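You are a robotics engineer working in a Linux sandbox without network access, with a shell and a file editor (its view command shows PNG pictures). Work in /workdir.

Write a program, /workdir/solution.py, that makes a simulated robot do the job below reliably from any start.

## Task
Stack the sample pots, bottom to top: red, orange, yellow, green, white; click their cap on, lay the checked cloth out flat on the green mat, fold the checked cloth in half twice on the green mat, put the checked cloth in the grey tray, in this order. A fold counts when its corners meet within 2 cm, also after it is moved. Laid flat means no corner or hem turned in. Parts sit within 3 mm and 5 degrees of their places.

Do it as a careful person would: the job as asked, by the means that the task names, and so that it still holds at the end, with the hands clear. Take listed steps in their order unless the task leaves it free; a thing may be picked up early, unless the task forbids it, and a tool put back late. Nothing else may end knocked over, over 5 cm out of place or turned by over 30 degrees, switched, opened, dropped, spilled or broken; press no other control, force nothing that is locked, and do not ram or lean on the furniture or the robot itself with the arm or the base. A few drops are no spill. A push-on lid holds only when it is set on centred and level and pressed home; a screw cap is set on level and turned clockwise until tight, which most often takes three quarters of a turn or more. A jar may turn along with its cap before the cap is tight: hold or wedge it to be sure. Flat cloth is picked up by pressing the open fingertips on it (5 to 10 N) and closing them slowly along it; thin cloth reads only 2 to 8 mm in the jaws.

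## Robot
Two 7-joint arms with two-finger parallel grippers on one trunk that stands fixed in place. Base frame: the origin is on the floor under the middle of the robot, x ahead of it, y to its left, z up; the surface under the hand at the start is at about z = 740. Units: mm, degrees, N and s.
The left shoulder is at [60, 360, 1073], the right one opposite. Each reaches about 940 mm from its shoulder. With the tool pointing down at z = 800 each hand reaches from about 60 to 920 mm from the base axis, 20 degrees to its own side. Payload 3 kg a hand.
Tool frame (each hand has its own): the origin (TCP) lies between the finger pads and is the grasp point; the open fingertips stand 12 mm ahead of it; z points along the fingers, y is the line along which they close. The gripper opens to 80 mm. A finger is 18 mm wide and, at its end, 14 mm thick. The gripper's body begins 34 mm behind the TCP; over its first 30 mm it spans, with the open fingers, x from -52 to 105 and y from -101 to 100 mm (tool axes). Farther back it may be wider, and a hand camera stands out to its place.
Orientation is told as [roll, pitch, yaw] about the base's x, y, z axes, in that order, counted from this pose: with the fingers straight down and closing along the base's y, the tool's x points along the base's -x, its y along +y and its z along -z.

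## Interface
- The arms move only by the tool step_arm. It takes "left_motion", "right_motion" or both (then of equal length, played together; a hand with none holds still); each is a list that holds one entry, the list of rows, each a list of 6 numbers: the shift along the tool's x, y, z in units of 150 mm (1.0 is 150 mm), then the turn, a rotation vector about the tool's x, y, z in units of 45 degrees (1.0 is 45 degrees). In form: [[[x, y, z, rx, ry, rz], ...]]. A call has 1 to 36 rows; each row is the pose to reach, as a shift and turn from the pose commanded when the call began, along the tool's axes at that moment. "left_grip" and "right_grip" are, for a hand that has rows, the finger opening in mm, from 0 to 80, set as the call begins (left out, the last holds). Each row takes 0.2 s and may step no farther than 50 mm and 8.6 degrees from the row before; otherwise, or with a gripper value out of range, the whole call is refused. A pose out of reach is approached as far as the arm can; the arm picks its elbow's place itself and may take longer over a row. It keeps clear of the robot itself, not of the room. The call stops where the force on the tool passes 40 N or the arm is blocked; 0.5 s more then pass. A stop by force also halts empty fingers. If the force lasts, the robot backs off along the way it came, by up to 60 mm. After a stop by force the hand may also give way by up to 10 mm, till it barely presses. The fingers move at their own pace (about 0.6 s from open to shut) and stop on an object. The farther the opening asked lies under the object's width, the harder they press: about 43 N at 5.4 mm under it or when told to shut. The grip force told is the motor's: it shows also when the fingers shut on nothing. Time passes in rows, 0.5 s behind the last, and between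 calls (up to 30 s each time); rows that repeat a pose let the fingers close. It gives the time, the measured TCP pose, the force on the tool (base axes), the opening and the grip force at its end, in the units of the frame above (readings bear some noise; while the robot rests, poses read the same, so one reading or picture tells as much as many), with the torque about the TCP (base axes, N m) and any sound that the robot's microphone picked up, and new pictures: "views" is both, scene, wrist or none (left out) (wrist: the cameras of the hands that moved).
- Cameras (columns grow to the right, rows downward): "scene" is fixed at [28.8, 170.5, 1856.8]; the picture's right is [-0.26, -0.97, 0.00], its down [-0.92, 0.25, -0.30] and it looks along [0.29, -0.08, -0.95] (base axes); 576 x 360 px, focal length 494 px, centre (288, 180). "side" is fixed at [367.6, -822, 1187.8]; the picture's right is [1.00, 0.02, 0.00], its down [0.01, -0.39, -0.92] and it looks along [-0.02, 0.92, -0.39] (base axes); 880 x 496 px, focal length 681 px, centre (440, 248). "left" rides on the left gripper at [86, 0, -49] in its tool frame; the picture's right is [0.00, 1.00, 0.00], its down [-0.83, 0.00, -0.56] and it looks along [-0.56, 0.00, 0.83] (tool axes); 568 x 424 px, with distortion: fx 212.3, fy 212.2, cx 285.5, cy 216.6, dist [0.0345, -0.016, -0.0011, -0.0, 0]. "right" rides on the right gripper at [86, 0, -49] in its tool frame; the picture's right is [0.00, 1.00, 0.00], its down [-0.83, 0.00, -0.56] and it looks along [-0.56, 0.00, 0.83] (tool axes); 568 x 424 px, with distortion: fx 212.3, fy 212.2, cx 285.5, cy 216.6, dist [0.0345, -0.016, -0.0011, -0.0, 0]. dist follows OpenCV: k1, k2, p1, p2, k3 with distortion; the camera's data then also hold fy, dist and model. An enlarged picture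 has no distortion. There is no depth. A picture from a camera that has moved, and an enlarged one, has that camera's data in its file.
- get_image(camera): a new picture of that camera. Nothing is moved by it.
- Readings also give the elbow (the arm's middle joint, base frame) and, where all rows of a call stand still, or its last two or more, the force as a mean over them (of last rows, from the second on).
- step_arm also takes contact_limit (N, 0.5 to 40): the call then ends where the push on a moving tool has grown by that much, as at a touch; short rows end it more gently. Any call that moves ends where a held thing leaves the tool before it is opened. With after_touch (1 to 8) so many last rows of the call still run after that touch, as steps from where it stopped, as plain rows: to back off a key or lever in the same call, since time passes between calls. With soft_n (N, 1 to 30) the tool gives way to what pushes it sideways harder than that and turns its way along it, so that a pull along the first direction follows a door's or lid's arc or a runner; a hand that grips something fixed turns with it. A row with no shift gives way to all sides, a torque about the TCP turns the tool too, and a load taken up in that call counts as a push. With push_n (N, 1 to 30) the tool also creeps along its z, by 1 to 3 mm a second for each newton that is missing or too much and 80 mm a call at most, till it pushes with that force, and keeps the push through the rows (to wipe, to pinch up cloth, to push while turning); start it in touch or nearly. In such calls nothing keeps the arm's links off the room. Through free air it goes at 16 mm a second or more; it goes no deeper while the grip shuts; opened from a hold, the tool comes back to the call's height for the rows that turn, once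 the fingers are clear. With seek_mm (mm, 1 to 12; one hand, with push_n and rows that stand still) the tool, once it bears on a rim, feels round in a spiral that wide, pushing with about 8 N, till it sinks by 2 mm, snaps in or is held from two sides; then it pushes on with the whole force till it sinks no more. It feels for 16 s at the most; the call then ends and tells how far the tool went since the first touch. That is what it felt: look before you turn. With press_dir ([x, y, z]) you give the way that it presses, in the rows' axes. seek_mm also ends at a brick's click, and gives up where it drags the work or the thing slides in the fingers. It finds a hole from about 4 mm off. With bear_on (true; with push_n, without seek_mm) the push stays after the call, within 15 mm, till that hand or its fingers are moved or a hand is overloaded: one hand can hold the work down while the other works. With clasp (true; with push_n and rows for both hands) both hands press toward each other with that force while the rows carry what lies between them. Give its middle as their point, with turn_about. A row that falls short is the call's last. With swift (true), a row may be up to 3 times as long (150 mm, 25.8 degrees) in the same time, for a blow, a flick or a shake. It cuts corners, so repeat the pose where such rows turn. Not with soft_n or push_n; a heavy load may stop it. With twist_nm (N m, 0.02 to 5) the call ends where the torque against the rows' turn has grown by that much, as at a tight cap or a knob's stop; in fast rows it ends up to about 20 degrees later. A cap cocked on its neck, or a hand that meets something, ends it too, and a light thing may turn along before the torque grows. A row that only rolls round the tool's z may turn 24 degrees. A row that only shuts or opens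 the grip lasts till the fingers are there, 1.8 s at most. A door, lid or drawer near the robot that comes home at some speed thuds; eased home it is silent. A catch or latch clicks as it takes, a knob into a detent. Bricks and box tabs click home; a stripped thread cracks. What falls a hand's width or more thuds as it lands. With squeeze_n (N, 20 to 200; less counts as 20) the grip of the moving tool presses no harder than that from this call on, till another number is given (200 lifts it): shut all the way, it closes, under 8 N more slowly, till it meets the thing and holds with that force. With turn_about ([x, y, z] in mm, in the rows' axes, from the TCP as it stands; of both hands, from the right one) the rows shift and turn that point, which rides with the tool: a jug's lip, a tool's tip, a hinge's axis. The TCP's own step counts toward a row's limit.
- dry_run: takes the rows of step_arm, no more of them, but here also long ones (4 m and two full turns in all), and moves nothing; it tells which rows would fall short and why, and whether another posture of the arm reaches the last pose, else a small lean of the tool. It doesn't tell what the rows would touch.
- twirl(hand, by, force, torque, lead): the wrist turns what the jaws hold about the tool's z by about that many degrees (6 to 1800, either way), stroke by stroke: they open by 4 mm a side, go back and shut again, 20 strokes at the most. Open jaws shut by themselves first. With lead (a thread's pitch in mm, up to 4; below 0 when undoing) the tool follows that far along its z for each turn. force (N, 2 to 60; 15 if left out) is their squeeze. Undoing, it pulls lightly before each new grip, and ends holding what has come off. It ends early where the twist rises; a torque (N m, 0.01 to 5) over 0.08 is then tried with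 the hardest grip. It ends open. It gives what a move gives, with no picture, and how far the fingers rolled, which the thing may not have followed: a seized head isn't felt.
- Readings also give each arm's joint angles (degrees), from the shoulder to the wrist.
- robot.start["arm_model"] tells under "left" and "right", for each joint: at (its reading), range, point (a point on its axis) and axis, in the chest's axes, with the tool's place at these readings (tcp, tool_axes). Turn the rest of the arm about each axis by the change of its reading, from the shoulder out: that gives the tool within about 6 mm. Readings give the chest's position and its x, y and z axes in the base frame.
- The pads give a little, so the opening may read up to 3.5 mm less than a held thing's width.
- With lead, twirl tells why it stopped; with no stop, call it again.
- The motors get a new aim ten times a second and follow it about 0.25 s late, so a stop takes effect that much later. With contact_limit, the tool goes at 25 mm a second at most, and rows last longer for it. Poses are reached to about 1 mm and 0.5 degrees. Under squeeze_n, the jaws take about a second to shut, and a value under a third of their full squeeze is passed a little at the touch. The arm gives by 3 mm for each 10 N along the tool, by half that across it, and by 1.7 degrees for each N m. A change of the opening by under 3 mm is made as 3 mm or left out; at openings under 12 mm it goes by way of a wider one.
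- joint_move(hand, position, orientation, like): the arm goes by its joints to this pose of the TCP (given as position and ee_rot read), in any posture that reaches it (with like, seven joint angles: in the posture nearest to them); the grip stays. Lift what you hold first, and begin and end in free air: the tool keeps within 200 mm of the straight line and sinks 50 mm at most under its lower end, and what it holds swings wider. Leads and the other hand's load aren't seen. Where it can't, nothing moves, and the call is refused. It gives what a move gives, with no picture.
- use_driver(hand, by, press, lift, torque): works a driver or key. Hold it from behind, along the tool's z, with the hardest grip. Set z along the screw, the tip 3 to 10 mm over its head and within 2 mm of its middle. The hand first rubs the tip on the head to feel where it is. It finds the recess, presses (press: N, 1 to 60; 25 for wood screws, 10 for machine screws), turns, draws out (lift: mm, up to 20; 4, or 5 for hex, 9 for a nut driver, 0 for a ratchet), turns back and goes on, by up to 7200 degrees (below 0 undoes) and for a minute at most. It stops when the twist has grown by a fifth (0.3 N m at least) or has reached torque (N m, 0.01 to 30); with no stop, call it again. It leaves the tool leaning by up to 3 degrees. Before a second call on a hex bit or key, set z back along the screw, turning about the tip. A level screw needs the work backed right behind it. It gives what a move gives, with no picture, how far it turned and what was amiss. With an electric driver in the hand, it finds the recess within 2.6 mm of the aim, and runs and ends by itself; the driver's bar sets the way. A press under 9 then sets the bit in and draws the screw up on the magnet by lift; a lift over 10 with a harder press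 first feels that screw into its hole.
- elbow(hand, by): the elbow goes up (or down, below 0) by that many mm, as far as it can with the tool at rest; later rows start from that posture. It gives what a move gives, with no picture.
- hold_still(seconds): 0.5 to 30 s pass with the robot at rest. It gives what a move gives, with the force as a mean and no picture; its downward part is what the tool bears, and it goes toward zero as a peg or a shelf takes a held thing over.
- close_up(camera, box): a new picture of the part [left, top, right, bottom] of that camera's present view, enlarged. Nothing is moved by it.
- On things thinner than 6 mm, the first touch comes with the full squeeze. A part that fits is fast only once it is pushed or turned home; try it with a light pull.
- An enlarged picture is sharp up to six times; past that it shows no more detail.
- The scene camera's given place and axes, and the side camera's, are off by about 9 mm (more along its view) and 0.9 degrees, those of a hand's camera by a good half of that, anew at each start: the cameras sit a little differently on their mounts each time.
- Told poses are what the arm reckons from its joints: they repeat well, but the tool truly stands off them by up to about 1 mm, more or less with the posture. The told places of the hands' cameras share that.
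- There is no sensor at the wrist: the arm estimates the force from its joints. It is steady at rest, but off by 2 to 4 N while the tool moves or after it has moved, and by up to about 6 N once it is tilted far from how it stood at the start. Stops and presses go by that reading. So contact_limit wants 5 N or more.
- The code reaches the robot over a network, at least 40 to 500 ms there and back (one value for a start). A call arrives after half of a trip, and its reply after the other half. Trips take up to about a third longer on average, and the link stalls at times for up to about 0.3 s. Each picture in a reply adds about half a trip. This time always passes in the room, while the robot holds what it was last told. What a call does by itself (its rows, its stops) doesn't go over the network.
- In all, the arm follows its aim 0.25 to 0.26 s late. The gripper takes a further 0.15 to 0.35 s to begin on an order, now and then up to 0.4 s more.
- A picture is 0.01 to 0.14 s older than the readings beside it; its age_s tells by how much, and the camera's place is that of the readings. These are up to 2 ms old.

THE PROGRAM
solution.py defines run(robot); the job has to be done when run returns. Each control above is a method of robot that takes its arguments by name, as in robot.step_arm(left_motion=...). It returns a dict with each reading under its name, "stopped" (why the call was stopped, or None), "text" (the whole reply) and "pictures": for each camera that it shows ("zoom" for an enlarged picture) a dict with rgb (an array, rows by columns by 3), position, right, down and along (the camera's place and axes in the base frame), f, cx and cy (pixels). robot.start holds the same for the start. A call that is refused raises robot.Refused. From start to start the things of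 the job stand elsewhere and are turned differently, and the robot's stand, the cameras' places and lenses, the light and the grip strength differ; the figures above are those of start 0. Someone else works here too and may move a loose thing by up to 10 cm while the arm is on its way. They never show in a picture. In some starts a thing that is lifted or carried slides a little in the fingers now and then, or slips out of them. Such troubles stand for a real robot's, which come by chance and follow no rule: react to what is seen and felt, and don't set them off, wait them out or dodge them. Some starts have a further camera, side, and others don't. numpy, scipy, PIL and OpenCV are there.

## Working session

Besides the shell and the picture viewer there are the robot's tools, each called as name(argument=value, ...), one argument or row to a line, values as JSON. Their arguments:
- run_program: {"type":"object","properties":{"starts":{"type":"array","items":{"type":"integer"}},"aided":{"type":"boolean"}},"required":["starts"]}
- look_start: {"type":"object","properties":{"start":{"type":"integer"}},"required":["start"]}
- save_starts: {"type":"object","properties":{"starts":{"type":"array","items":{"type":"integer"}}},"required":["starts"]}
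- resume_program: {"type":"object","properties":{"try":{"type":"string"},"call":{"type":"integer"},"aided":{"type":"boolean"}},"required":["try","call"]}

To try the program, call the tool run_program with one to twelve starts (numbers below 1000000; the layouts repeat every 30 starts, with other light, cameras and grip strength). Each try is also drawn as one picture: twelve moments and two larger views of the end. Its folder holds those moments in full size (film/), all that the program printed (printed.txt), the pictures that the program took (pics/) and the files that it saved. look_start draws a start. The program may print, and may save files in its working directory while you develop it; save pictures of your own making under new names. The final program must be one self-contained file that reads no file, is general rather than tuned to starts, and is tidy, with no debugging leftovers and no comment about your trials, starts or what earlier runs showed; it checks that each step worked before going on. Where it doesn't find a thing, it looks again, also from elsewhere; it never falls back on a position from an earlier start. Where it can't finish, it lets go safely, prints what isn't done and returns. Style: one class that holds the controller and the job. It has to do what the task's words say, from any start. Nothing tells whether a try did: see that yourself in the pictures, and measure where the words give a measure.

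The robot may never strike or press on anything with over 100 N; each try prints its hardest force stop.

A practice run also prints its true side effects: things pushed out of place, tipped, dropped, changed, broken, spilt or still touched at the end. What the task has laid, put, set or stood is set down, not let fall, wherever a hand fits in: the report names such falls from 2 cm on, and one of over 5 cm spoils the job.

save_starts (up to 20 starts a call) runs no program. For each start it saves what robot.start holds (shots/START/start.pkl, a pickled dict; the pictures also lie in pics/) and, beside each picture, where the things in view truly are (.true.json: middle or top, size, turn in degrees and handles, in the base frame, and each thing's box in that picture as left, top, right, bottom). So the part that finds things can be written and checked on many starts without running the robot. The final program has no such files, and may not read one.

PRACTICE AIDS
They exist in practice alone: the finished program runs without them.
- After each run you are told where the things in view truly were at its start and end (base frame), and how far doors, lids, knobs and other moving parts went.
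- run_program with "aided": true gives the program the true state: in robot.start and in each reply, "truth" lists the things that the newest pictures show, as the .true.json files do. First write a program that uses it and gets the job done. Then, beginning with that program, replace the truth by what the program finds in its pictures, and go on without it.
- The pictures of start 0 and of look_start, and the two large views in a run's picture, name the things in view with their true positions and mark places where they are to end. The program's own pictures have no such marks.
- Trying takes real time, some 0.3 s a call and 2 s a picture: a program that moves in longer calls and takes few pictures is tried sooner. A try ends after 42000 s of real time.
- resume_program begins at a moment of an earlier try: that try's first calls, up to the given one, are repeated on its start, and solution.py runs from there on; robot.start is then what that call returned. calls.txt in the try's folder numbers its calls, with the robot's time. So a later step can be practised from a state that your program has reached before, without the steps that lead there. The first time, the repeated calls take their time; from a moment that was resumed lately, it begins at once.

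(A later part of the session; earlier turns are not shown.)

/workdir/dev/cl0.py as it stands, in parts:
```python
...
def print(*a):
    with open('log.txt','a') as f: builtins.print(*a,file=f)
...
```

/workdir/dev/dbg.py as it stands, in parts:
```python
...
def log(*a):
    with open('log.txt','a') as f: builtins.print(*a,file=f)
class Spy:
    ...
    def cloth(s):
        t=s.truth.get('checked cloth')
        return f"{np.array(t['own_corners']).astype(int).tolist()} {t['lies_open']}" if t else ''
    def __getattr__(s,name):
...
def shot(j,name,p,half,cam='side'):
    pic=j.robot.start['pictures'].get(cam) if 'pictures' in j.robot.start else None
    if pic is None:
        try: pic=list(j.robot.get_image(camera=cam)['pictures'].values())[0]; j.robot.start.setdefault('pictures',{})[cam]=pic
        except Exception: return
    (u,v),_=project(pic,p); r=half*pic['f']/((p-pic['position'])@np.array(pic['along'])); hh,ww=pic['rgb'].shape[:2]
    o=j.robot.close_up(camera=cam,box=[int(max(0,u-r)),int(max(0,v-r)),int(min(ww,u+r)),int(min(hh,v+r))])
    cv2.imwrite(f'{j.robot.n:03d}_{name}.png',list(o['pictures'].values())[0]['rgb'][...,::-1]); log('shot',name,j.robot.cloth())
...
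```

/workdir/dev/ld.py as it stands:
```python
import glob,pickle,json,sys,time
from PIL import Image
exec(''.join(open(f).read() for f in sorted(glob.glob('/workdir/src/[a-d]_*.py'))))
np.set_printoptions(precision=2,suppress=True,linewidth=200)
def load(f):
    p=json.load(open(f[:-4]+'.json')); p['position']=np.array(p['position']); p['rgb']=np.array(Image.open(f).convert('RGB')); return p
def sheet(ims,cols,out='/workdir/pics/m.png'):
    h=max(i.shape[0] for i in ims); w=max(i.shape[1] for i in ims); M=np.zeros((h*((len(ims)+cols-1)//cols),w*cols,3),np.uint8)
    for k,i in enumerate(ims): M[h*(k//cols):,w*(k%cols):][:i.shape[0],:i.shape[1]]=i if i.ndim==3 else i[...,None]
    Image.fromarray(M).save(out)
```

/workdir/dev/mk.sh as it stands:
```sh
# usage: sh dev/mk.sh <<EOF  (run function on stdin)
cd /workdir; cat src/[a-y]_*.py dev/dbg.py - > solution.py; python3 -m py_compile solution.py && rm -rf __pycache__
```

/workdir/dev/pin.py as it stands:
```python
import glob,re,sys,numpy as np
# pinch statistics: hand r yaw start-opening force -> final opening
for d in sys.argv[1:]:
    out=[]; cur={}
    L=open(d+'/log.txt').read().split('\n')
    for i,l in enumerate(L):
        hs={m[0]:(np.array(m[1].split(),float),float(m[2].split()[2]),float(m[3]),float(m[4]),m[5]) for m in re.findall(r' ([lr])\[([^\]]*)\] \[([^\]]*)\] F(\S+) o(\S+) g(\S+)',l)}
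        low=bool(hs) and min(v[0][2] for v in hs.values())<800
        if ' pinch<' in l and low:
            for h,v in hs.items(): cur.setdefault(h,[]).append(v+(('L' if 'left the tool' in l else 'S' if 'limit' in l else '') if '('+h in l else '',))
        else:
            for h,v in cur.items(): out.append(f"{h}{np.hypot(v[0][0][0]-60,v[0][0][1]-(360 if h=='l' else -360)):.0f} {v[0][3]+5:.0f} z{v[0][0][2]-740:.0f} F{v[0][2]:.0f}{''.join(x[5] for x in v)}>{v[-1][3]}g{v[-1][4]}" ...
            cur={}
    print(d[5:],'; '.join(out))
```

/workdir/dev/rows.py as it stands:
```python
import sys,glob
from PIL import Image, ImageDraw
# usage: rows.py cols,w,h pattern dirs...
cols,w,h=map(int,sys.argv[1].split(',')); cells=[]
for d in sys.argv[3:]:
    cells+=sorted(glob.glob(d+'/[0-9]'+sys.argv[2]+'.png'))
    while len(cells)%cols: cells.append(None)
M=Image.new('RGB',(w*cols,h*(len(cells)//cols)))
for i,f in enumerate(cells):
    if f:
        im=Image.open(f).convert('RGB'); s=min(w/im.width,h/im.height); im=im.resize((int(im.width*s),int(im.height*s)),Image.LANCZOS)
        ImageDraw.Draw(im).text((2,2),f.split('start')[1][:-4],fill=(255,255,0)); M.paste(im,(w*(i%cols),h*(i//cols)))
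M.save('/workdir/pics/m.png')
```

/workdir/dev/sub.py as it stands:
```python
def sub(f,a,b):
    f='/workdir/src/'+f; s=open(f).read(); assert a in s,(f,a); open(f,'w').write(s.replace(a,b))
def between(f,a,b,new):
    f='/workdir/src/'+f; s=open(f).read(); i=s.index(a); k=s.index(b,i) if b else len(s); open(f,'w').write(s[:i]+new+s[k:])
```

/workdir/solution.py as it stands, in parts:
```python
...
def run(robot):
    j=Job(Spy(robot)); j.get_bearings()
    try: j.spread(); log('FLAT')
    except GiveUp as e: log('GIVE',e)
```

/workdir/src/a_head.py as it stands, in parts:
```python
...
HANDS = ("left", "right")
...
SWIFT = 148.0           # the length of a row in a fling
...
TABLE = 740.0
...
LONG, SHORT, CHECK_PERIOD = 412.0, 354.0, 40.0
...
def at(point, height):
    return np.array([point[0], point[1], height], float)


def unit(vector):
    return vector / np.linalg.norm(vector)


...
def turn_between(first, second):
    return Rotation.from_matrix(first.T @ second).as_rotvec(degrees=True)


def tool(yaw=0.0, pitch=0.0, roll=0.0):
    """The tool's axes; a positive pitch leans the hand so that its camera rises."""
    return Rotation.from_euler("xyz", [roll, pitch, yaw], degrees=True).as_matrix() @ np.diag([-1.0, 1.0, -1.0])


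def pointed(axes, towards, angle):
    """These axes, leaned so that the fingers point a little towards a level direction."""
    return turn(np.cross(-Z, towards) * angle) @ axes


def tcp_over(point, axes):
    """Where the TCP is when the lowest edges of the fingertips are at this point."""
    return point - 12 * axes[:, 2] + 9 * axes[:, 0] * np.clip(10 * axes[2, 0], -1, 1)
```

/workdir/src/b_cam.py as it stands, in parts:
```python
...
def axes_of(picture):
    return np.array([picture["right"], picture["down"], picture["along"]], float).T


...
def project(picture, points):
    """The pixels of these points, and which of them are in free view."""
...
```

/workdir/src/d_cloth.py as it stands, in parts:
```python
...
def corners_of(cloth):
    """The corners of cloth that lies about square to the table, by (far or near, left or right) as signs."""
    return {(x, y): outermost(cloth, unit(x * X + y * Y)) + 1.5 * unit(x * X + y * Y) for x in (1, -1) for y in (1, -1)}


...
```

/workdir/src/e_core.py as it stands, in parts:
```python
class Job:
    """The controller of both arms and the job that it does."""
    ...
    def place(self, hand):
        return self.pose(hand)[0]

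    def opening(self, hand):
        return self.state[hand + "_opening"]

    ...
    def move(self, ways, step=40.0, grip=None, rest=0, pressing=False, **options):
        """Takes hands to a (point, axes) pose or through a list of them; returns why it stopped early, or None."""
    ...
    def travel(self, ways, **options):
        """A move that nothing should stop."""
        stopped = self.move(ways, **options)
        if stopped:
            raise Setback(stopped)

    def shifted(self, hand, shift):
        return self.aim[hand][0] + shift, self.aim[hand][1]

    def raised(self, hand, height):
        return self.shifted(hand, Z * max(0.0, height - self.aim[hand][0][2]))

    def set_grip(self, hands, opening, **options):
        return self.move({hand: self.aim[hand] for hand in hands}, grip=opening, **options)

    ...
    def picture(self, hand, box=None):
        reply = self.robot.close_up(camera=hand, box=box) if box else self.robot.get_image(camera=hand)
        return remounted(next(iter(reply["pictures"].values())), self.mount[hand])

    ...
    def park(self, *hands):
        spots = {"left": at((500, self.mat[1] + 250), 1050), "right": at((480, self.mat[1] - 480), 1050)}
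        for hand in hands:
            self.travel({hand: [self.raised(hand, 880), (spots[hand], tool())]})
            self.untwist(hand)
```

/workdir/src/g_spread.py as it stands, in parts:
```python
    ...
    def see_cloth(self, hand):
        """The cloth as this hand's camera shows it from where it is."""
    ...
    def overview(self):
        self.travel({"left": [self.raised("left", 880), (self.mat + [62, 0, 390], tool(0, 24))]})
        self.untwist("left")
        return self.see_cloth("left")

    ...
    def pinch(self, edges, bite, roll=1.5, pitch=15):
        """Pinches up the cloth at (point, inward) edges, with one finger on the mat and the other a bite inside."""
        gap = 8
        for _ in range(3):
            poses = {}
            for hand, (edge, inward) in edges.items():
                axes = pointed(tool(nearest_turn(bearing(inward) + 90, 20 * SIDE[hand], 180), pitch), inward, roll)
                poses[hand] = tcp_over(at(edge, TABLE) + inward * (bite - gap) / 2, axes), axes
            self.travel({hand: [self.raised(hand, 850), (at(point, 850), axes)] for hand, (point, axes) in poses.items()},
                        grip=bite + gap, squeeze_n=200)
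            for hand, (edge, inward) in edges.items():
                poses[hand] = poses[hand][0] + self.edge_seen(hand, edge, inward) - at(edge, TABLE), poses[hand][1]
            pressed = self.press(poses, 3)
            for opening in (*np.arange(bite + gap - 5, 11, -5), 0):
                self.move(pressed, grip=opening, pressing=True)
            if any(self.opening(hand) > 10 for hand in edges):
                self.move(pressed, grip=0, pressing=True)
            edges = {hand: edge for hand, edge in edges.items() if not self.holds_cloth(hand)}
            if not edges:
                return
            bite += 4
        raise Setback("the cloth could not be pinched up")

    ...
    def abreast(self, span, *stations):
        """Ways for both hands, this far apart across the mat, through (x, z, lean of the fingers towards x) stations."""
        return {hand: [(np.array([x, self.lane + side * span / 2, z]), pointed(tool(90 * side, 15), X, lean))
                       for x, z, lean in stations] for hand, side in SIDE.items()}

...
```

View /workdir/pics/m.png

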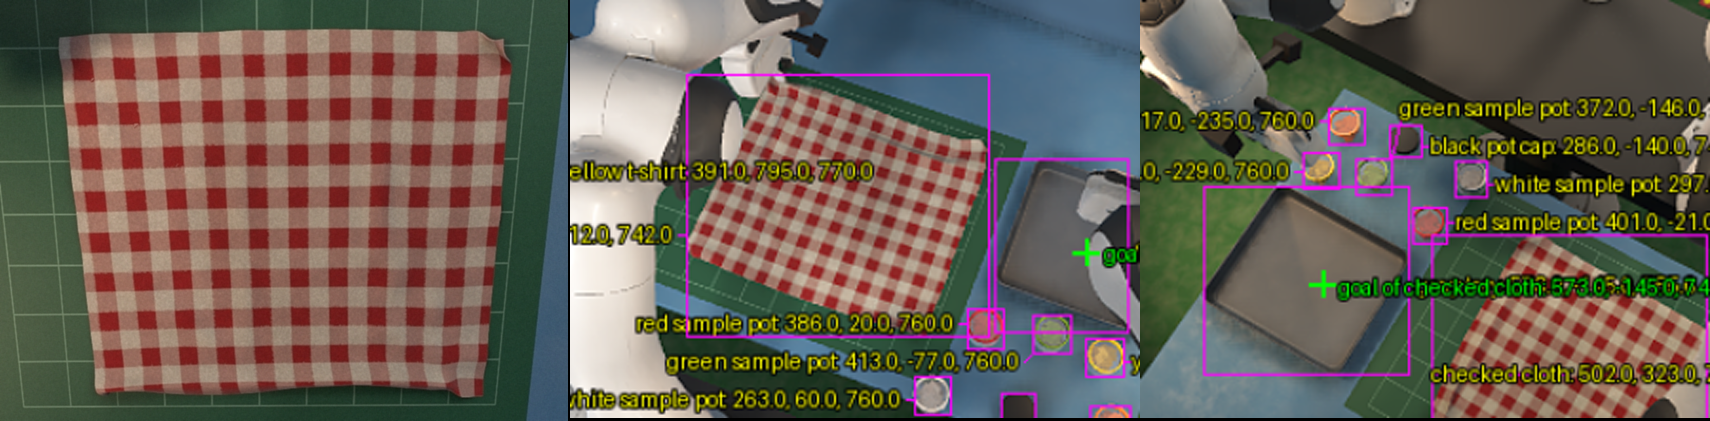

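```bash
cd /workdir && cat > dev/res.py <<'EOF'
exec(open('/workdir/dev/ld.py').read())
# prints the first lines of run() for resuming a try
d=sys.argv[1]; f=sorted(glob.glob(d+'/*see_cloth.pkl'))[0]; p,T,mat,pose=pickle.load(open(f,'rb'))
out={}
for f in sorted(glob.glob(d+'/*.pkl')):
    if 'get_bear' in f: continue
    p,T,mat,pose=pickle.load(open(f,'rb'))
    h=min(HANDS,key=lambda h:np.linalg.norm(pose[h][0]-p['position']))
    if h in out: continue
    for g in glob.glob(d+f'/pics/*{h}.png'):
        q=json.load(open(g[:-4]+'.json'))
        if np.linalg.norm(q['position']-p['position'])<25 and np.array_equal(np.array(Image.open(g).convert('RGB')),p['rgb']):
            A=axes_of(q); out[h]=np.r_[(p['position']-q['position'])@A,turn_between(A,axes_of(p))].round(3).tolist(); break
print(f"def run(robot):\n    j=Job(Spy(robot)); j.mat=np.array({mat.round(1).tolist()}); j.mount={{h:np.array(v) for h,v in {out}.items()}}")
EOF
python3 dev/res.py runs/032_start0 | tee dev/h0.txt
(cat dev/h0.txt; cat <<'EOF'
    span=350
    j.travel(j.abreast(span, (520, 1140, -7), (430, 1140, -14), (340, 1140, -20), (440, 1090, -10),(650, TABLE + 40, 20)), step=SWIFT, rest=1)
    j.travel(j.abreast(span, (660, TABLE + 23, 25)), step=10)
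    j.set_grip(HANDS, 40)
    shot(j,'a',j.place('right'),70)
    j.move({hand: j.shifted(hand, 45 * X + 8 * Z) for hand in HANDS}, step=8)
    shot(j,'b',j.place('right'),70)
    j.park("right"); j.overview()
EOF
) | sh dev/mk.sh
```

```text
def run(robot):
    j=Job(Spy(robot)); j.mat=np.array([498.1, 294.9, 740.0]); j.mount={h:np.array(v) for h,v in {'left': [3.806, 1.426, 10.89, -0.519, -0.215, 0.095], 'right': [-3.359, -5.221, 6.333, 0.008, -0.259, -0.065]}.items()}
```

resume_program(
  try="032_start0",
  call=120,
  aided=true,
)

```text
start 0: the program ran to its end; ended at 254 s after 12 calls; force stops 0; side effects: none; picture: runs/033_start0/film.png
truly, at the start (base frame, mm): red sample pot middle [400.0, -55.0, 760.0], turned -60.0 degrees; orange sample pot middle [297.0, -209.0, 760.0], turned -106.0 degrees; yellow sample pot middle [383.0, -254.0, 760.0], turned -173.0 degrees; green sample pot middle [391.0, -165.0, 760.0], turned -12.0 degrees; white sample pot middle [306.0, -25.0, 760.0], turned -89.0 degrees; black pot cap middle [299.0, -120.0, 748.0], turned -164.0 degrees; checked cloth middle [446.0, 252.0, 763.0], its own corners [[419.0, 197.0, 741.0], [489.0, 141.0, 741.0], [401.0, 228.0, 800.0], [364.0, 399.0, 741.0]], 19% lying open; green mat top [498.0, 295.0, 740.0], turned -90.0 degrees; grey tray top [573.0, -145.0, 744.0], turned -90.0 degrees; grey tray middle [573.0, -145.0, 755.0], turned -90.0 degrees
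truly, at the end (base frame, mm): red sample pot middle [400.0, -55.0, 760.0], turned -60.0 degrees; orange sample pot middle [297.0, -209.0, 760.0], turned -106.0 degrees; yellow sample pot middle [383.0, -254.0, 760.0], turned -173.0 degrees; green sample pot middle [391.0, -165.0, 760.0], turned -12.0 degrees; white sample pot middle [306.0, -25.0, 760.0], turned -89.0 degrees; black pot cap middle [299.0, -120.0, 748.0], turned -164.0 degrees; checked cloth middle [541.0, 324.0, 742.0], its own corners [[367.0, 115.0, 742.0], [717.0, 129.0, 742.0], [704.0, 534.0, 742.0], [374.0, 518.0, 747.0]], 95% lying open; green mat top [498.0, 295.0, 740.0], turned -90.0 degrees; grey tray top [573.0, -145.0, 744.0], turned -90.0 degrees; grey tray middle [573.0, -145.0, 755.0], turned -90.0 degrees
```

```bash
cd /workdir; cat > dev/z.py <<'EOF'
exec(open('/workdir/dev/ld.py').read())
# usage: z.py cols scale dirs : shots and zoomed cloth views in order
ims=[]
for d in sys.argv[3:]:
    for f in sorted(glob.glob(d+'/[0-9]*')) if not d.endswith('.pkl') else [d]:
        if f.endswith('see_cloth.pkl'):
            p,T,*_=pickle.load(open(f,'rb'))
            if 'dist' in p and np.any(p['dist']): continue
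            im=p['rgb']; t=str(T.get('checked cloth',{}).get('lies_open'))
        elif f.endswith('.png') and not f.endswith('top.png'): im=np.array(Image.open(f).convert('RGB')); t=''
        else: continue
        s=float(sys.argv[2])*min(568/im.shape[1],430/im.shape[0]); im=cv2.resize(im,None,fx=s,fy=s,interpolation=cv2.INTER_AREA)
        cv2.putText(im,f.split('runs/')[1].replace('_start',':').split('_')[0]+' '+t,(2,12),0,.45,(255,255,0)); ims.append(im)
sheet(ims,int(sys.argv[1]))
EOF
python3 dev/z.py 3 .9 $(dev/L)
```

```text
(no output)
```

View /workdir/pics/m.png

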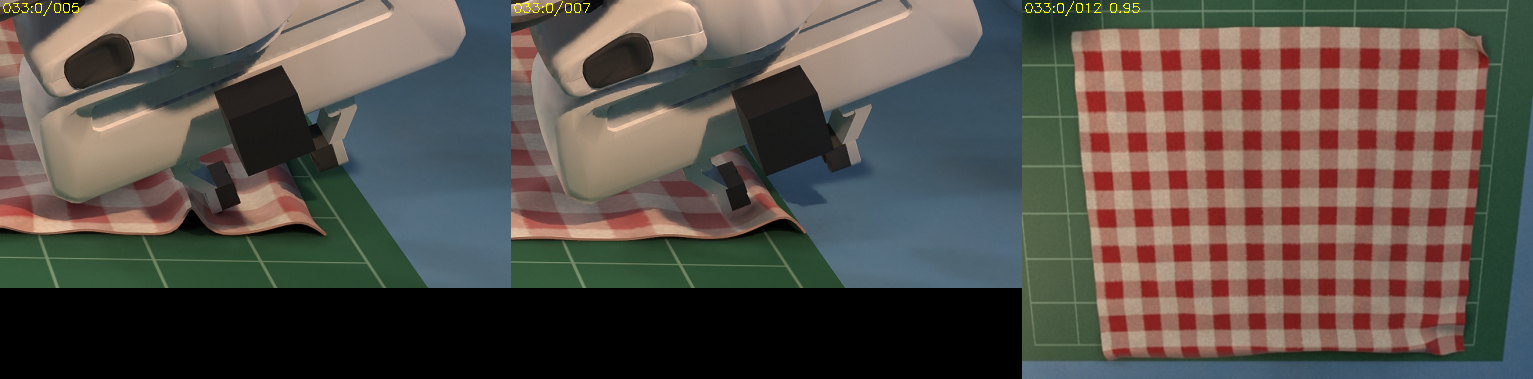

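```bash
cd /workdir && python3 - <<'EOF'
exec(open('dev/sub.py').read())
sub('g_spread.py','''            if any(self.opening(hand) > 10 for hand in edges):
                self.move(pressed, grip=0, pressing=True)
''','''            for _ in range(3):
                if any(self.state[hand + "_gripper_force"] < 12 for hand in edges):
                    self.move(pressed, grip=0, rest=2, pressing=True)
''')
EOF
(cat dev/h0.txt; cat <<'EOF'
    for hand,(sx,sy),share,bite in (('right',(-1,-1),0,66),('left',(0,1),.5,50),('left',(1,0),.5,66),('right',(0,-1),.5,30)):
        c=corners_of(j.overview())
        if hand=='right': j.park('left')
        p=c[sx,sy] if sx and sy else (c[1,sy]+c[-1,sy])/2 if sy else (c[1,1]+c[1,-1])/2
        inw=-unit(sx*X+sy*Y)
        j.pinch({hand:(p,inw)},bite)
        a=j.aim[hand]
        j.move({hand:j.shifted(hand,60*Z+15*inw)},grip=0,rest=15)
        if hand=='right': shot(j,'a',j.place('right'),70)
        j.move({hand:(a[0]+12*Z-10*inw,a[1])},step=20)
        j.set_grip([hand],70)
        j.move({hand:[j.shifted(hand,-30*inw+10*Z),j.raised(hand,880)]},step=20)
        if hand=='right': j.park('right')
    j.overview(); j.park('left'); shot(j,'z',j.mat+50*X,260)
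EOF
) | sh dev/mk.sh
```

```text
(no output)
```

resume_program(
  try="033_start0",
  call=132,
  aided=true,
)

```text
start 0: the program ran to its end; ended at 444 s after 102 calls; force stops 0; side effects: none; picture: runs/034_start0/film.png
truly, at the start (base frame, mm): red sample pot middle [400.0, -55.0, 760.0], turned -60.0 degrees; orange sample pot middle [297.0, -209.0, 760.0], turned -106.0 degrees; yellow sample pot middle [383.0, -254.0, 760.0], turned -173.0 degrees; green sample pot middle [391.0, -165.0, 760.0], turned -12.0 degrees; white sample pot middle [306.0, -25.0, 760.0], turned -89.0 degrees; black pot cap middle [299.0, -120.0, 748.0], turned -164.0 degrees; checked cloth middle [446.0, 252.0, 763.0], its own corners [[419.0, 197.0, 741.0], [489.0, 141.0, 741.0], [401.0, 228.0, 800.0], [364.0, 399.0, 741.0]], 19% lying open; green mat top [498.0, 295.0, 740.0], turned -90.0 degrees; grey tray top [573.0, -145.0, 744.0], turned -90.0 degrees; grey tray middle [573.0, -145.0, 755.0], turned -90.0 degrees
truly, at the end (base frame, mm): red sample pot middle [400.0, -55.0, 760.0], turned -60.0 degrees; orange sample pot middle [297.0, -209.0, 760.0], turned -106.0 degrees; yellow sample pot middle [383.0, -254.0, 760.0], turned -173.0 degrees; green sample pot middle [391.0, -165.0, 760.0], turned -12.0 degrees; white sample pot middle [306.0, -25.0, 760.0], turned -89.0 degrees; black pot cap middle [299.0, -120.0, 748.0], turned -164.0 degrees; checked cloth middle [545.0, 306.0, 743.0], its own corners [[381.0, 97.0, 741.0], [686.0, 134.0, 743.0], [724.0, 501.0, 743.0], [389.0, 499.0, 747.0]], 89% lying open; green mat top [498.0, 295.0, 740.0], turned -90.0 degrees; grey tray top [573.0, -145.0, 744.0], turned -90.0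 degrees; grey tray middle [573.0, -145.0, 755.0], turned -90.0 degrees; yellow t-shirt middle [392.0, 744.0, 770.0], its own corners (two of the hem, then the upper outer ends) [[314.0, 765.0, 742.0], [380.0, 716.0, 744.0], [379.0, 659.0, 741.0], [337.0, 834.0, 741.0]], the middle of its top edge [490.0, 720.0, 749.0], 17% lying open
```

```bash
cd /workdir && tail -2 runs/033_start0/calls.txt | cut -c1-100; python3 dev/pin.py $(dev/L); python3 dev/z.py 3 .9 $(dev/L)
```

```text
131 253.3 s get_image
132 253.8 s close_up
034_start0 r595 74 z15 F9>2.0g43; l474 58 z15 F11>2.6g19; l606 74 z15 F8>3.0g43; r685 38 z15 F6>2.0g43
```

View /workdir/pics/m.png

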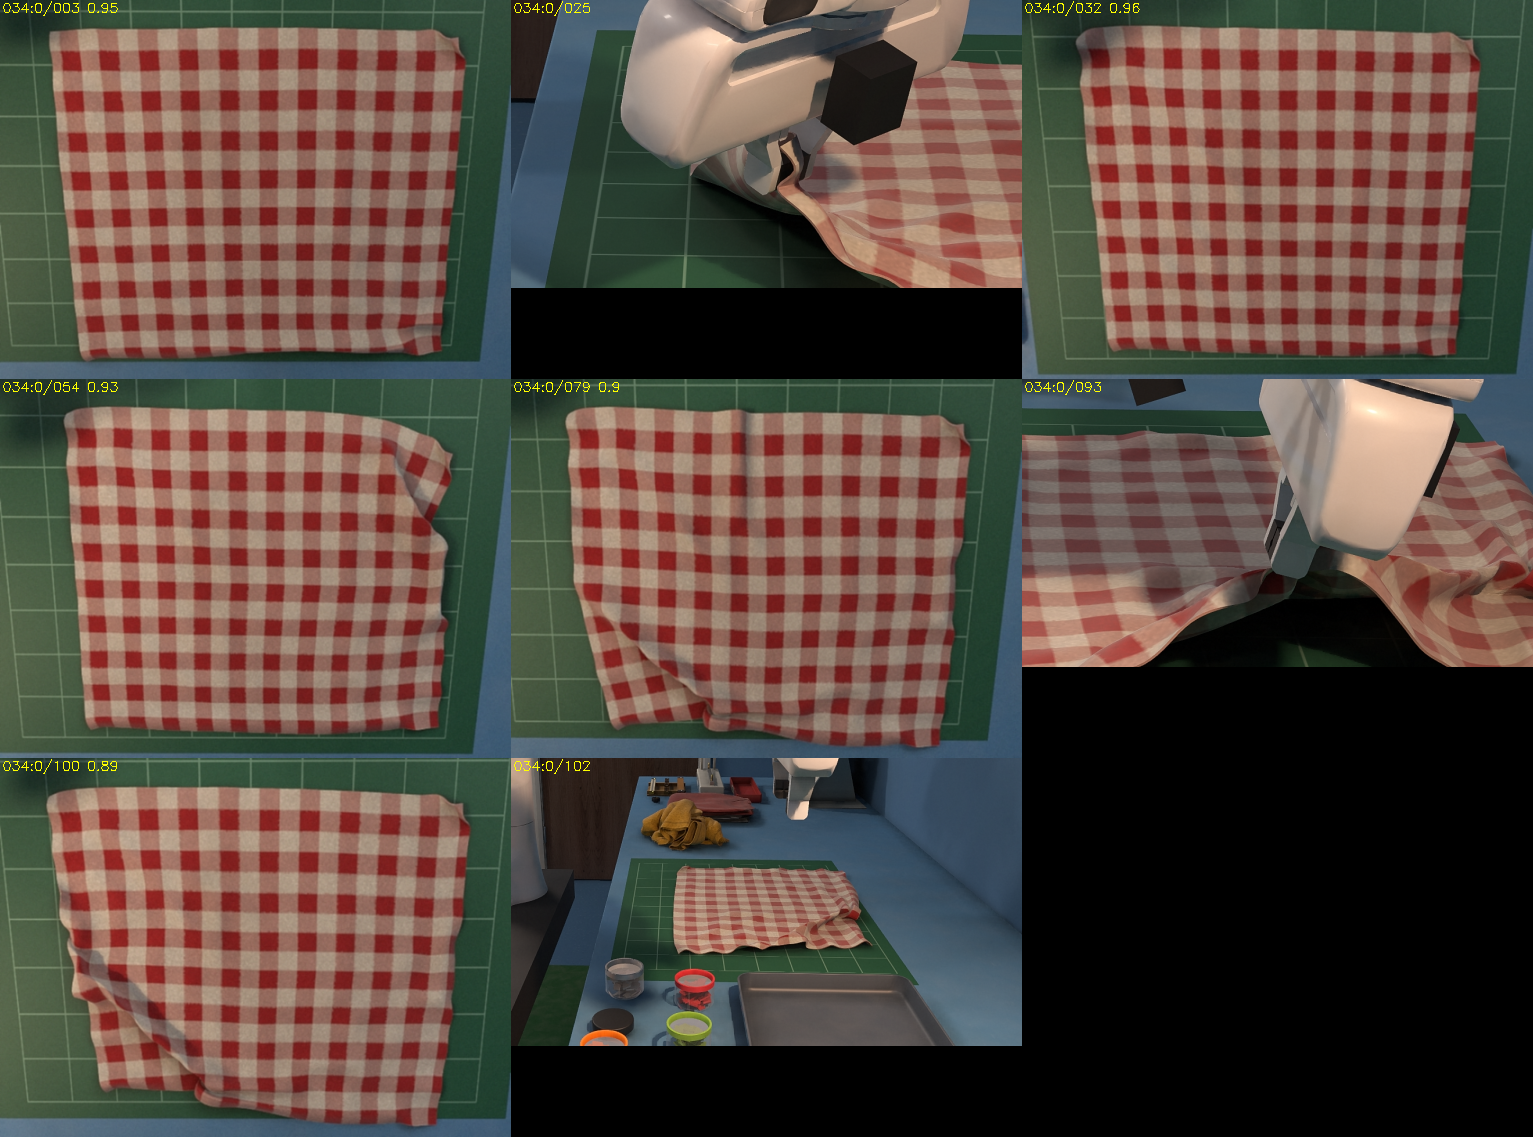

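```bash
cd /workdir && (cat dev/h0.txt; cat <<'EOF'
    def near(name):
        c=np.array(j.robot.truth['checked cloth']['own_corners'])[3]
        j.move({'left':[j.raised('left',800),(at(c,800)+[20,20,0],tool(45,0))]},grip=80); j.robot.hold_still(seconds=1)
        p=j.picture('left'); (u,v),_=project(p,c); cv2.imwrite(f'{j.robot.n:03d}_{name}.png',j.picture('left',[int(u-90),int(v-70),int(u+90),int(v+70)])['rgb'][...,::-1]); log('FLAT',name,j.robot.cloth())
    inw=unit(X-Y); p=corners_of(j.overview())[-1,1]; near('a')
    ax=tool(45,8); P=lambda s,h:(tcp_over(at(p,TABLE+h)+s*inw,ax),ax)
    j.move({'left':[P(30,30),P(30,4)]},grip=0,step=15)
    j.move({'left':P(-2,4)},step=5)
    j.move({'left':P(-2,-6)},step=1,contact_limit=8,pressing=True); j.move({'left':j.shifted('left',-3*Z)},step=1,pressing=True)
    j.robot.hold_still(seconds=8)
    near('b')
    for close in (22,14):
        p=corners_of(j.overview())[-1,1]
        j.move({'left':[P(20,30),P(20,4)]},grip=0,step=15)
        j.move({'left':P(8,4)},step=5)
        j.set_grip(['left'],44)
        j.move({'left':P(8,-6)},step=1,contact_limit=5,pressing=True); pr={'left':j.shifted('left',-2*Z)}; j.move(pr,step=1,pressing=True)
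        for o in np.linspace(40,close,5): j.move(pr,grip=o,pressing=True)
        near('c')
EOF
) | sh dev/mk.sh
```

```text
(no output)
```

resume_program(
  try="033_start0",
  call=132,
  aided=true,
)

```text
start 0: the program ran to its end; ended at 334 s after 50 calls; force stops 1, the hardest at 51 N; side effects: none; picture: runs/035_start0/film.png
truly, at the start (base frame, mm): red sample pot middle [400.0, -55.0, 760.0], turned -60.0 degrees; orange sample pot middle [297.0, -209.0, 760.0], turned -106.0 degrees; yellow sample pot middle [383.0, -254.0, 760.0], turned -173.0 degrees; green sample pot middle [391.0, -165.0, 760.0], turned -12.0 degrees; white sample pot middle [306.0, -25.0, 760.0], turned -89.0 degrees; black pot cap middle [299.0, -120.0, 748.0], turned -164.0 degrees; checked cloth middle [446.0, 252.0, 763.0], its own corners [[419.0, 197.0, 741.0], [489.0, 141.0, 741.0], [401.0, 228.0, 800.0], [364.0, 399.0, 741.0]], 19% lying open; green mat top [498.0, 295.0, 740.0], turned -90.0 degrees; grey tray top [573.0, -145.0, 744.0], turned -90.0 degrees; grey tray middle [573.0, -145.0, 755.0], turned -90.0 degrees
truly, at the end (base frame, mm): red sample pot middle [400.0, -55.0, 760.0], turned -60.0 degrees; orange sample pot middle [297.0, -209.0, 760.0], turned -106.0 degrees; yellow sample pot middle [383.0, -254.0, 760.0], turned -173.0 degrees; green sample pot middle [391.0, -165.0, 760.0], turned -12.0 degrees; white sample pot middle [306.0, -25.0, 760.0], turned -89.0 degrees; black pot cap middle [299.0, -120.0, 748.0], turned -164.0 degrees; checked cloth middle [534.0, 333.0, 742.0], its own corners [[360.0, 123.0, 742.0], [711.0, 136.0, 741.0], [703.0, 543.0, 742.0], [363.0, 526.0, 751.0]], 98% lying open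; green mat top [498.0, 295.0, 740.0], turned -90.0 degrees; grey tray top [573.0, -145.0, 744.0], turned -90.0 degrees; yellow t-shirt middle [392.0, 744.0, 770.0], its own corners (two of the hem, then the upper outer ends) [[314.0, 765.0, 742.0], [380.0, 716.0, 744.0], [379.0, 659.0, 741.0], [337.0, 834.0, 741.0]], the middle of its top edge [490.0, 720.0, 749.0], 17% lying open; grey tray middle [573.0, -145.0, 755.0], turned -90.0 degrees
```

```bash
cd /workdir && grep -h FLAT $(dev/L)/log.txt; python3 dev/z.py 4 .7 $(dev/L)
```

```text
FLAT a [[367, 115, 742], [717, 129, 742], [704, 534, 742], [374, 518, 747]] 0.95
FLAT b [[368, 115, 742], [717, 129, 742], [705, 534, 741], [364, 526, 747]] 0.96
FLAT c [[368, 115, 742], [717, 129, 742], [705, 534, 741], [367, 520, 745]] 0.96
FLAT c [[360, 123, 742], [711, 136, 741], [703, 543, 742], [363, 526, 751]] 0.98
```

View /workdir/pics/m.png

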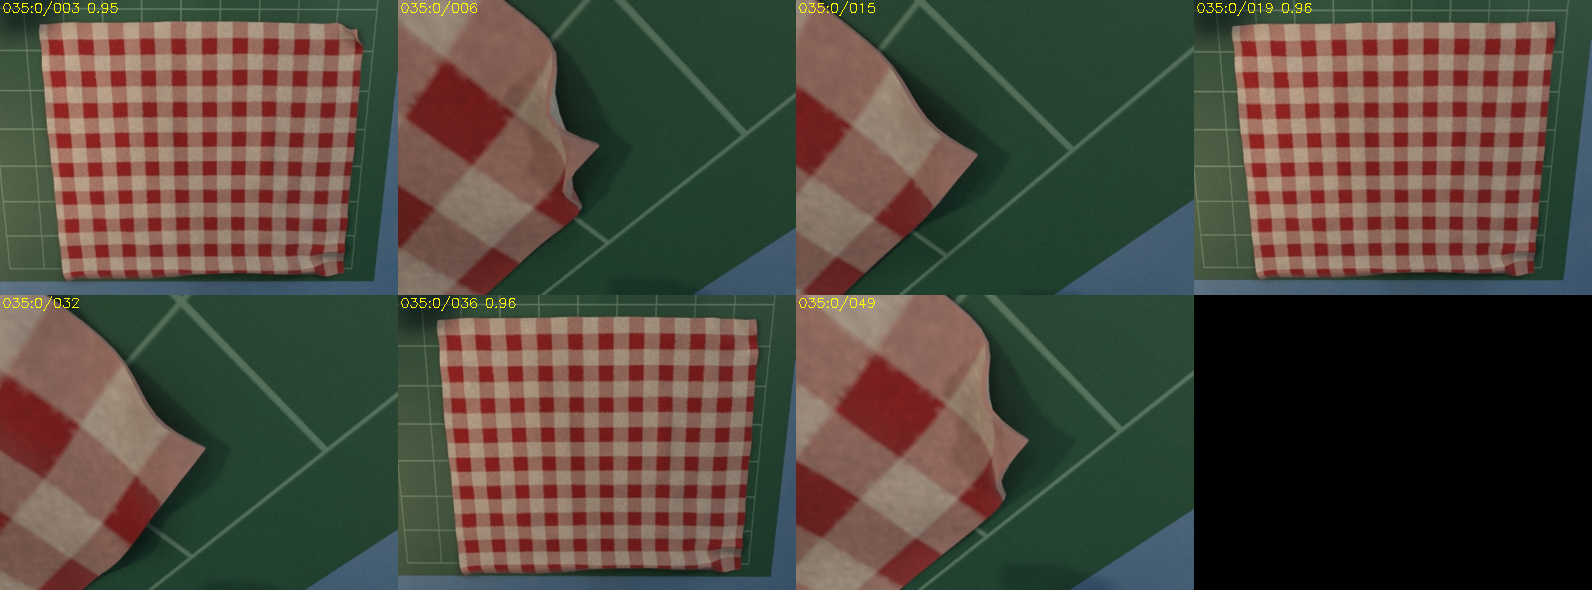

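```bash
cd /workdir && grep limit runs/035_start0/log.txt | cut -c1-100; grep -B1 -h "^span" runs/032_start15/log.txt runs/032_start13/log.txt| grep -E "^#|span" | cut -c1-12 | tr '\n' ' '; sh dev/mk.sh <<'EOF'
def run(robot):
    j=Job(Spy(robot)); y=(j.place('left')[1]+j.place('right')[1])/2; j.mat=np.array([498,195 if y<260 else 295,740.])
    full=np.linalg.norm(j.place('left')-j.place('right'))
    top=TABLE+SHORT+45
    def A(span,yaw,*st):
        w=j.abreast(span,*st); w['right']=[(p,pointed(pointed(tool(yaw),Y,15),X,s[2])) for (p,_),s in zip(w['right'],st)]; return w
    for yaw,k,strong in ((-90,.97,0),(-90,.97,1),(0,.97,0),(0,.97,1),(80,.97,0),(80,.97,1)):
        span=k*full
        j.move(A(span,yaw,(480,top,0),(330,top+20*strong,0)),rest=3)
        if strong: j.move(A(span,yaw,(420,top,0),(540,top+20,15),(640,top+70,30),(600,top+20,25),(340,TABLE+35,0)),step=SWIFT,rest=1)
        else: j.move(A(span,yaw,(440,top,5),(545,top,10),(640,top,15),(540,top-50,10),(340,TABLE+35,0)),step=SWIFT,rest=1)
        shot(j,f'y{yaw}s{strong}',np.array([520,y,740.]),270,cam='scene')
EOF
```

```text
#12 270.5 run<<module>  stopped (left hand): the force on the tool passed its limit at 51 N 
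#54 98.2 str span 471.400 #74 135.8 st span 369.506 #127 244.8 s span 472.401 #147 284.2 s span 385.304 #188 362.5 s span 504.902 #75 158.1 st span 502.102 #95 203.1 st span 328.000 #142 310.3 s span 504.906 #162 352.1 s span 388.704 #185 403.9 s span 341.700 
```

resume_program(
  try="032_start15",
  call=74,
  aided=true,
)

```text
start 15: the program ran to its end; ended at 174 s after 19 calls; force stops 0; side effects: checked cloth is still touched; picture: runs/036_start15/film.png
truly, at the start (base frame, mm): red sample pot middle [401.0, -118.0, 760.0], turned -76.0 degrees; orange sample pot middle [314.0, -325.0, 760.0], turned -94.0 degrees; yellow sample pot middle [399.0, -311.0, 760.0], turned -105.0 degrees; green sample pot middle [391.0, -213.0, 760.0], turned -176.0 degrees; white sample pot middle [299.0, -105.0, 760.0], turned 33.0 degrees; black pot cap middle [300.0, -225.0, 748.0], turned 90.0 degrees; checked cloth middle [437.0, 205.0, 765.0], its own corners [[424.0, 166.0, 741.0], [497.0, 114.0, 742.0], [389.0, 197.0, 773.0], [390.0, 382.0, 741.0]], 18% lying open; green mat top [498.0, 195.0, 740.0], turned -90.0 degrees; grey tray top [573.0, -245.0, 744.0], turned -90.0 degrees; grey tray middle [573.0, -245.0, 755.0], turned -90.0 degrees; yellow t-shirt middle [392.0, 644.0, 770.0], its own corners (two of the hem, then the upper outer ends) [[314.0, 665.0, 742.0], [380.0, 616.0, 744.0], [379.0, 559.0, 741.0], [337.0, 734.0, 741.0]], the middle of its top edge [490.0, 620.0, 749.0], 17% lying open
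truly, at the end (base frame, mm): red sample pot middle [401.0, -118.0, 760.0], turned -76.0 degrees; orange sample pot middle [314.0, -325.0, 760.0], turned -94.0 degrees; yellow sample pot middle [399.0, -311.0, 760.0], turned -105.0 degrees; green sample pot middle [391.0, -213.0, 760.0], turned -176.0 degrees; white sample pot middle [299.0, -105.0, 760.0], turned 33.0 degrees; black pot cap middle [300.0, -225.0, 748.0], turned 90.0 degrees; checked cloth middle [462.0, 253.0, 745.0], its own corners [[341.0, 405.0, 768.0], [623.0, 464.0, 743.0], [636.0, 51.0, 743.0], [343.0, 69.0, 767.0]], 83% lying open; green mat top [498.0, 195.0, 740.0], turned -90.0 degrees; grey tray top [573.0, -245.0, 744.0], turned -90.0 degrees; yellow t-shirt middle [392.0, 644.0, 770.0], its own corners (two of the hem, then the upper outer ends) [[314.0, 665.0, 742.0], [380.0, 616.0, 744.0], [379.0, 559.0, 741.0], [337.0, 734.0, 741.0]], the middle of its top edge [490.0, 620.0, 749.0], 17% lying open; grey tray middle [573.0, -245.0, 755.0], turned -90.0 degrees
```

resume_program(
  try="032_start0",
  call=86,
  aided=true,
)

```text
start 0: the program ran to its end; ended at 205 s after 19 calls; force stops 0; side effects: checked cloth is still touched; picture: runs/037_start0/film.png
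truly, at the start (base frame, mm): red sample pot middle [400.0, -55.0, 760.0], turned -60.0 degrees; orange sample pot middle [297.0, -209.0, 760.0], turned -106.0 degrees; yellow sample pot middle [383.0, -254.0, 760.0], turned -173.0 degrees; green sample pot middle [391.0, -165.0, 760.0], turned -12.0 degrees; white sample pot middle [306.0, -25.0, 760.0], turned -89.0 degrees; black pot cap middle [299.0, -120.0, 748.0], turned -164.0 degrees; checked cloth middle [446.0, 252.0, 763.0], its own corners [[419.0, 197.0, 741.0], [489.0, 141.0, 741.0], [401.0, 228.0, 800.0], [364.0, 399.0, 741.0]], 19% lying open; green mat top [498.0, 295.0, 740.0], turned -90.0 degrees; grey tray top [573.0, -145.0, 744.0], turned -90.0 degrees; grey tray middle [573.0, -145.0, 755.0], turned -90.0 degrees
truly, at the end (base frame, mm): red sample pot middle [400.0, -55.0, 760.0], turned -60.0 degrees; orange sample pot middle [297.0, -209.0, 760.0], turned -106.0 degrees; yellow sample pot middle [383.0, -254.0, 760.0], turned -173.0 degrees; green sample pot middle [391.0, -165.0, 760.0], turned -12.0 degrees; white sample pot middle [306.0, -25.0, 760.0], turned -89.0 degrees; black pot cap middle [299.0, -120.0, 748.0], turned -164.0 degrees; checked cloth middle [467.0, 340.0, 743.0], its own corners [[340.0, 140.0, 770.0], [637.0, 138.0, 741.0], [634.0, 554.0, 742.0], [340.0, 504.0, 772.0]], 87% lying open; green mat top [498.0, 295.0, 740.0], turned -90.0 degrees; grey tray top [573.0, -145.0, 744.0], turned -90.0 degrees; yellow t-shirt middle [392.0, 744.0, 770.0], its own corners (two of the hem, then the upper outer ends) [[314.0, 765.0, 742.0], [380.0, 716.0, 744.0], [379.0, 659.0, 741.0], [337.0, 834.0, 741.0]], the middle of its top edge [490.0, 720.0, 749.0], 17%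 lying open; grey tray middle [573.0, -145.0, 755.0], turned -90.0 degrees
```

```bash
cd /workdir; grep -h -E "^shot|reach" runs/036_*/log.txt runs/037_*/log.txt | cut -c1-100; python3 dev/rows.py 6,270,270 '*' runs/036_* runs/037_*
```

```text
shot y-90s0 [[340, 405, 768], [623, 459, 743], [605, 167, 741], [340, 50, 763]] 0.72
shot y-90s1 [[341, 405, 768], [617, 457, 743], [580, 213, 741], [340, 51, 763]] 0.71
shot y0s0 [[340, 405, 768], [627, 464, 743], [642, 52, 745], [349, 57, 765]] 0.82
shot y0s1 [[340, 405, 768], [618, 461, 743], [629, 50, 744], [349, 59, 764]] 0.81
shot y80s0 [[340, 405, 768], [627, 470, 743], [649, 58, 744], [343, 69, 767]] 0.84
shot y80s1 [[340, 405, 768], [623, 464, 743], [636, 51, 743], [343, 69, 767]] 0.83
shot y-90s0 [[340, 138, 770], [561, 111, 741], [632, 518, 742], [340, 503, 772]] 0.75
shot y-90s1 [[341, 141, 771], [550, 115, 741], [616, 524, 742], [340, 503, 772]] 0.74
shot y0s0 [[340, 140, 770], [613, 127, 741], [640, 543, 742], [342, 503, 772]] 0.81
shot y0s1 [[339, 140, 770], [606, 127, 741], [633, 544, 742], [340, 503, 772]] 0.81
shot y80s0 [[341, 140, 770], [641, 130, 741], [647, 547, 742], [341, 504, 772]] 0.86
shot y80s1 [[340, 140, 770], [637, 138, 741], [634, 554, 742], [340, 504, 772]] 0.87
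```

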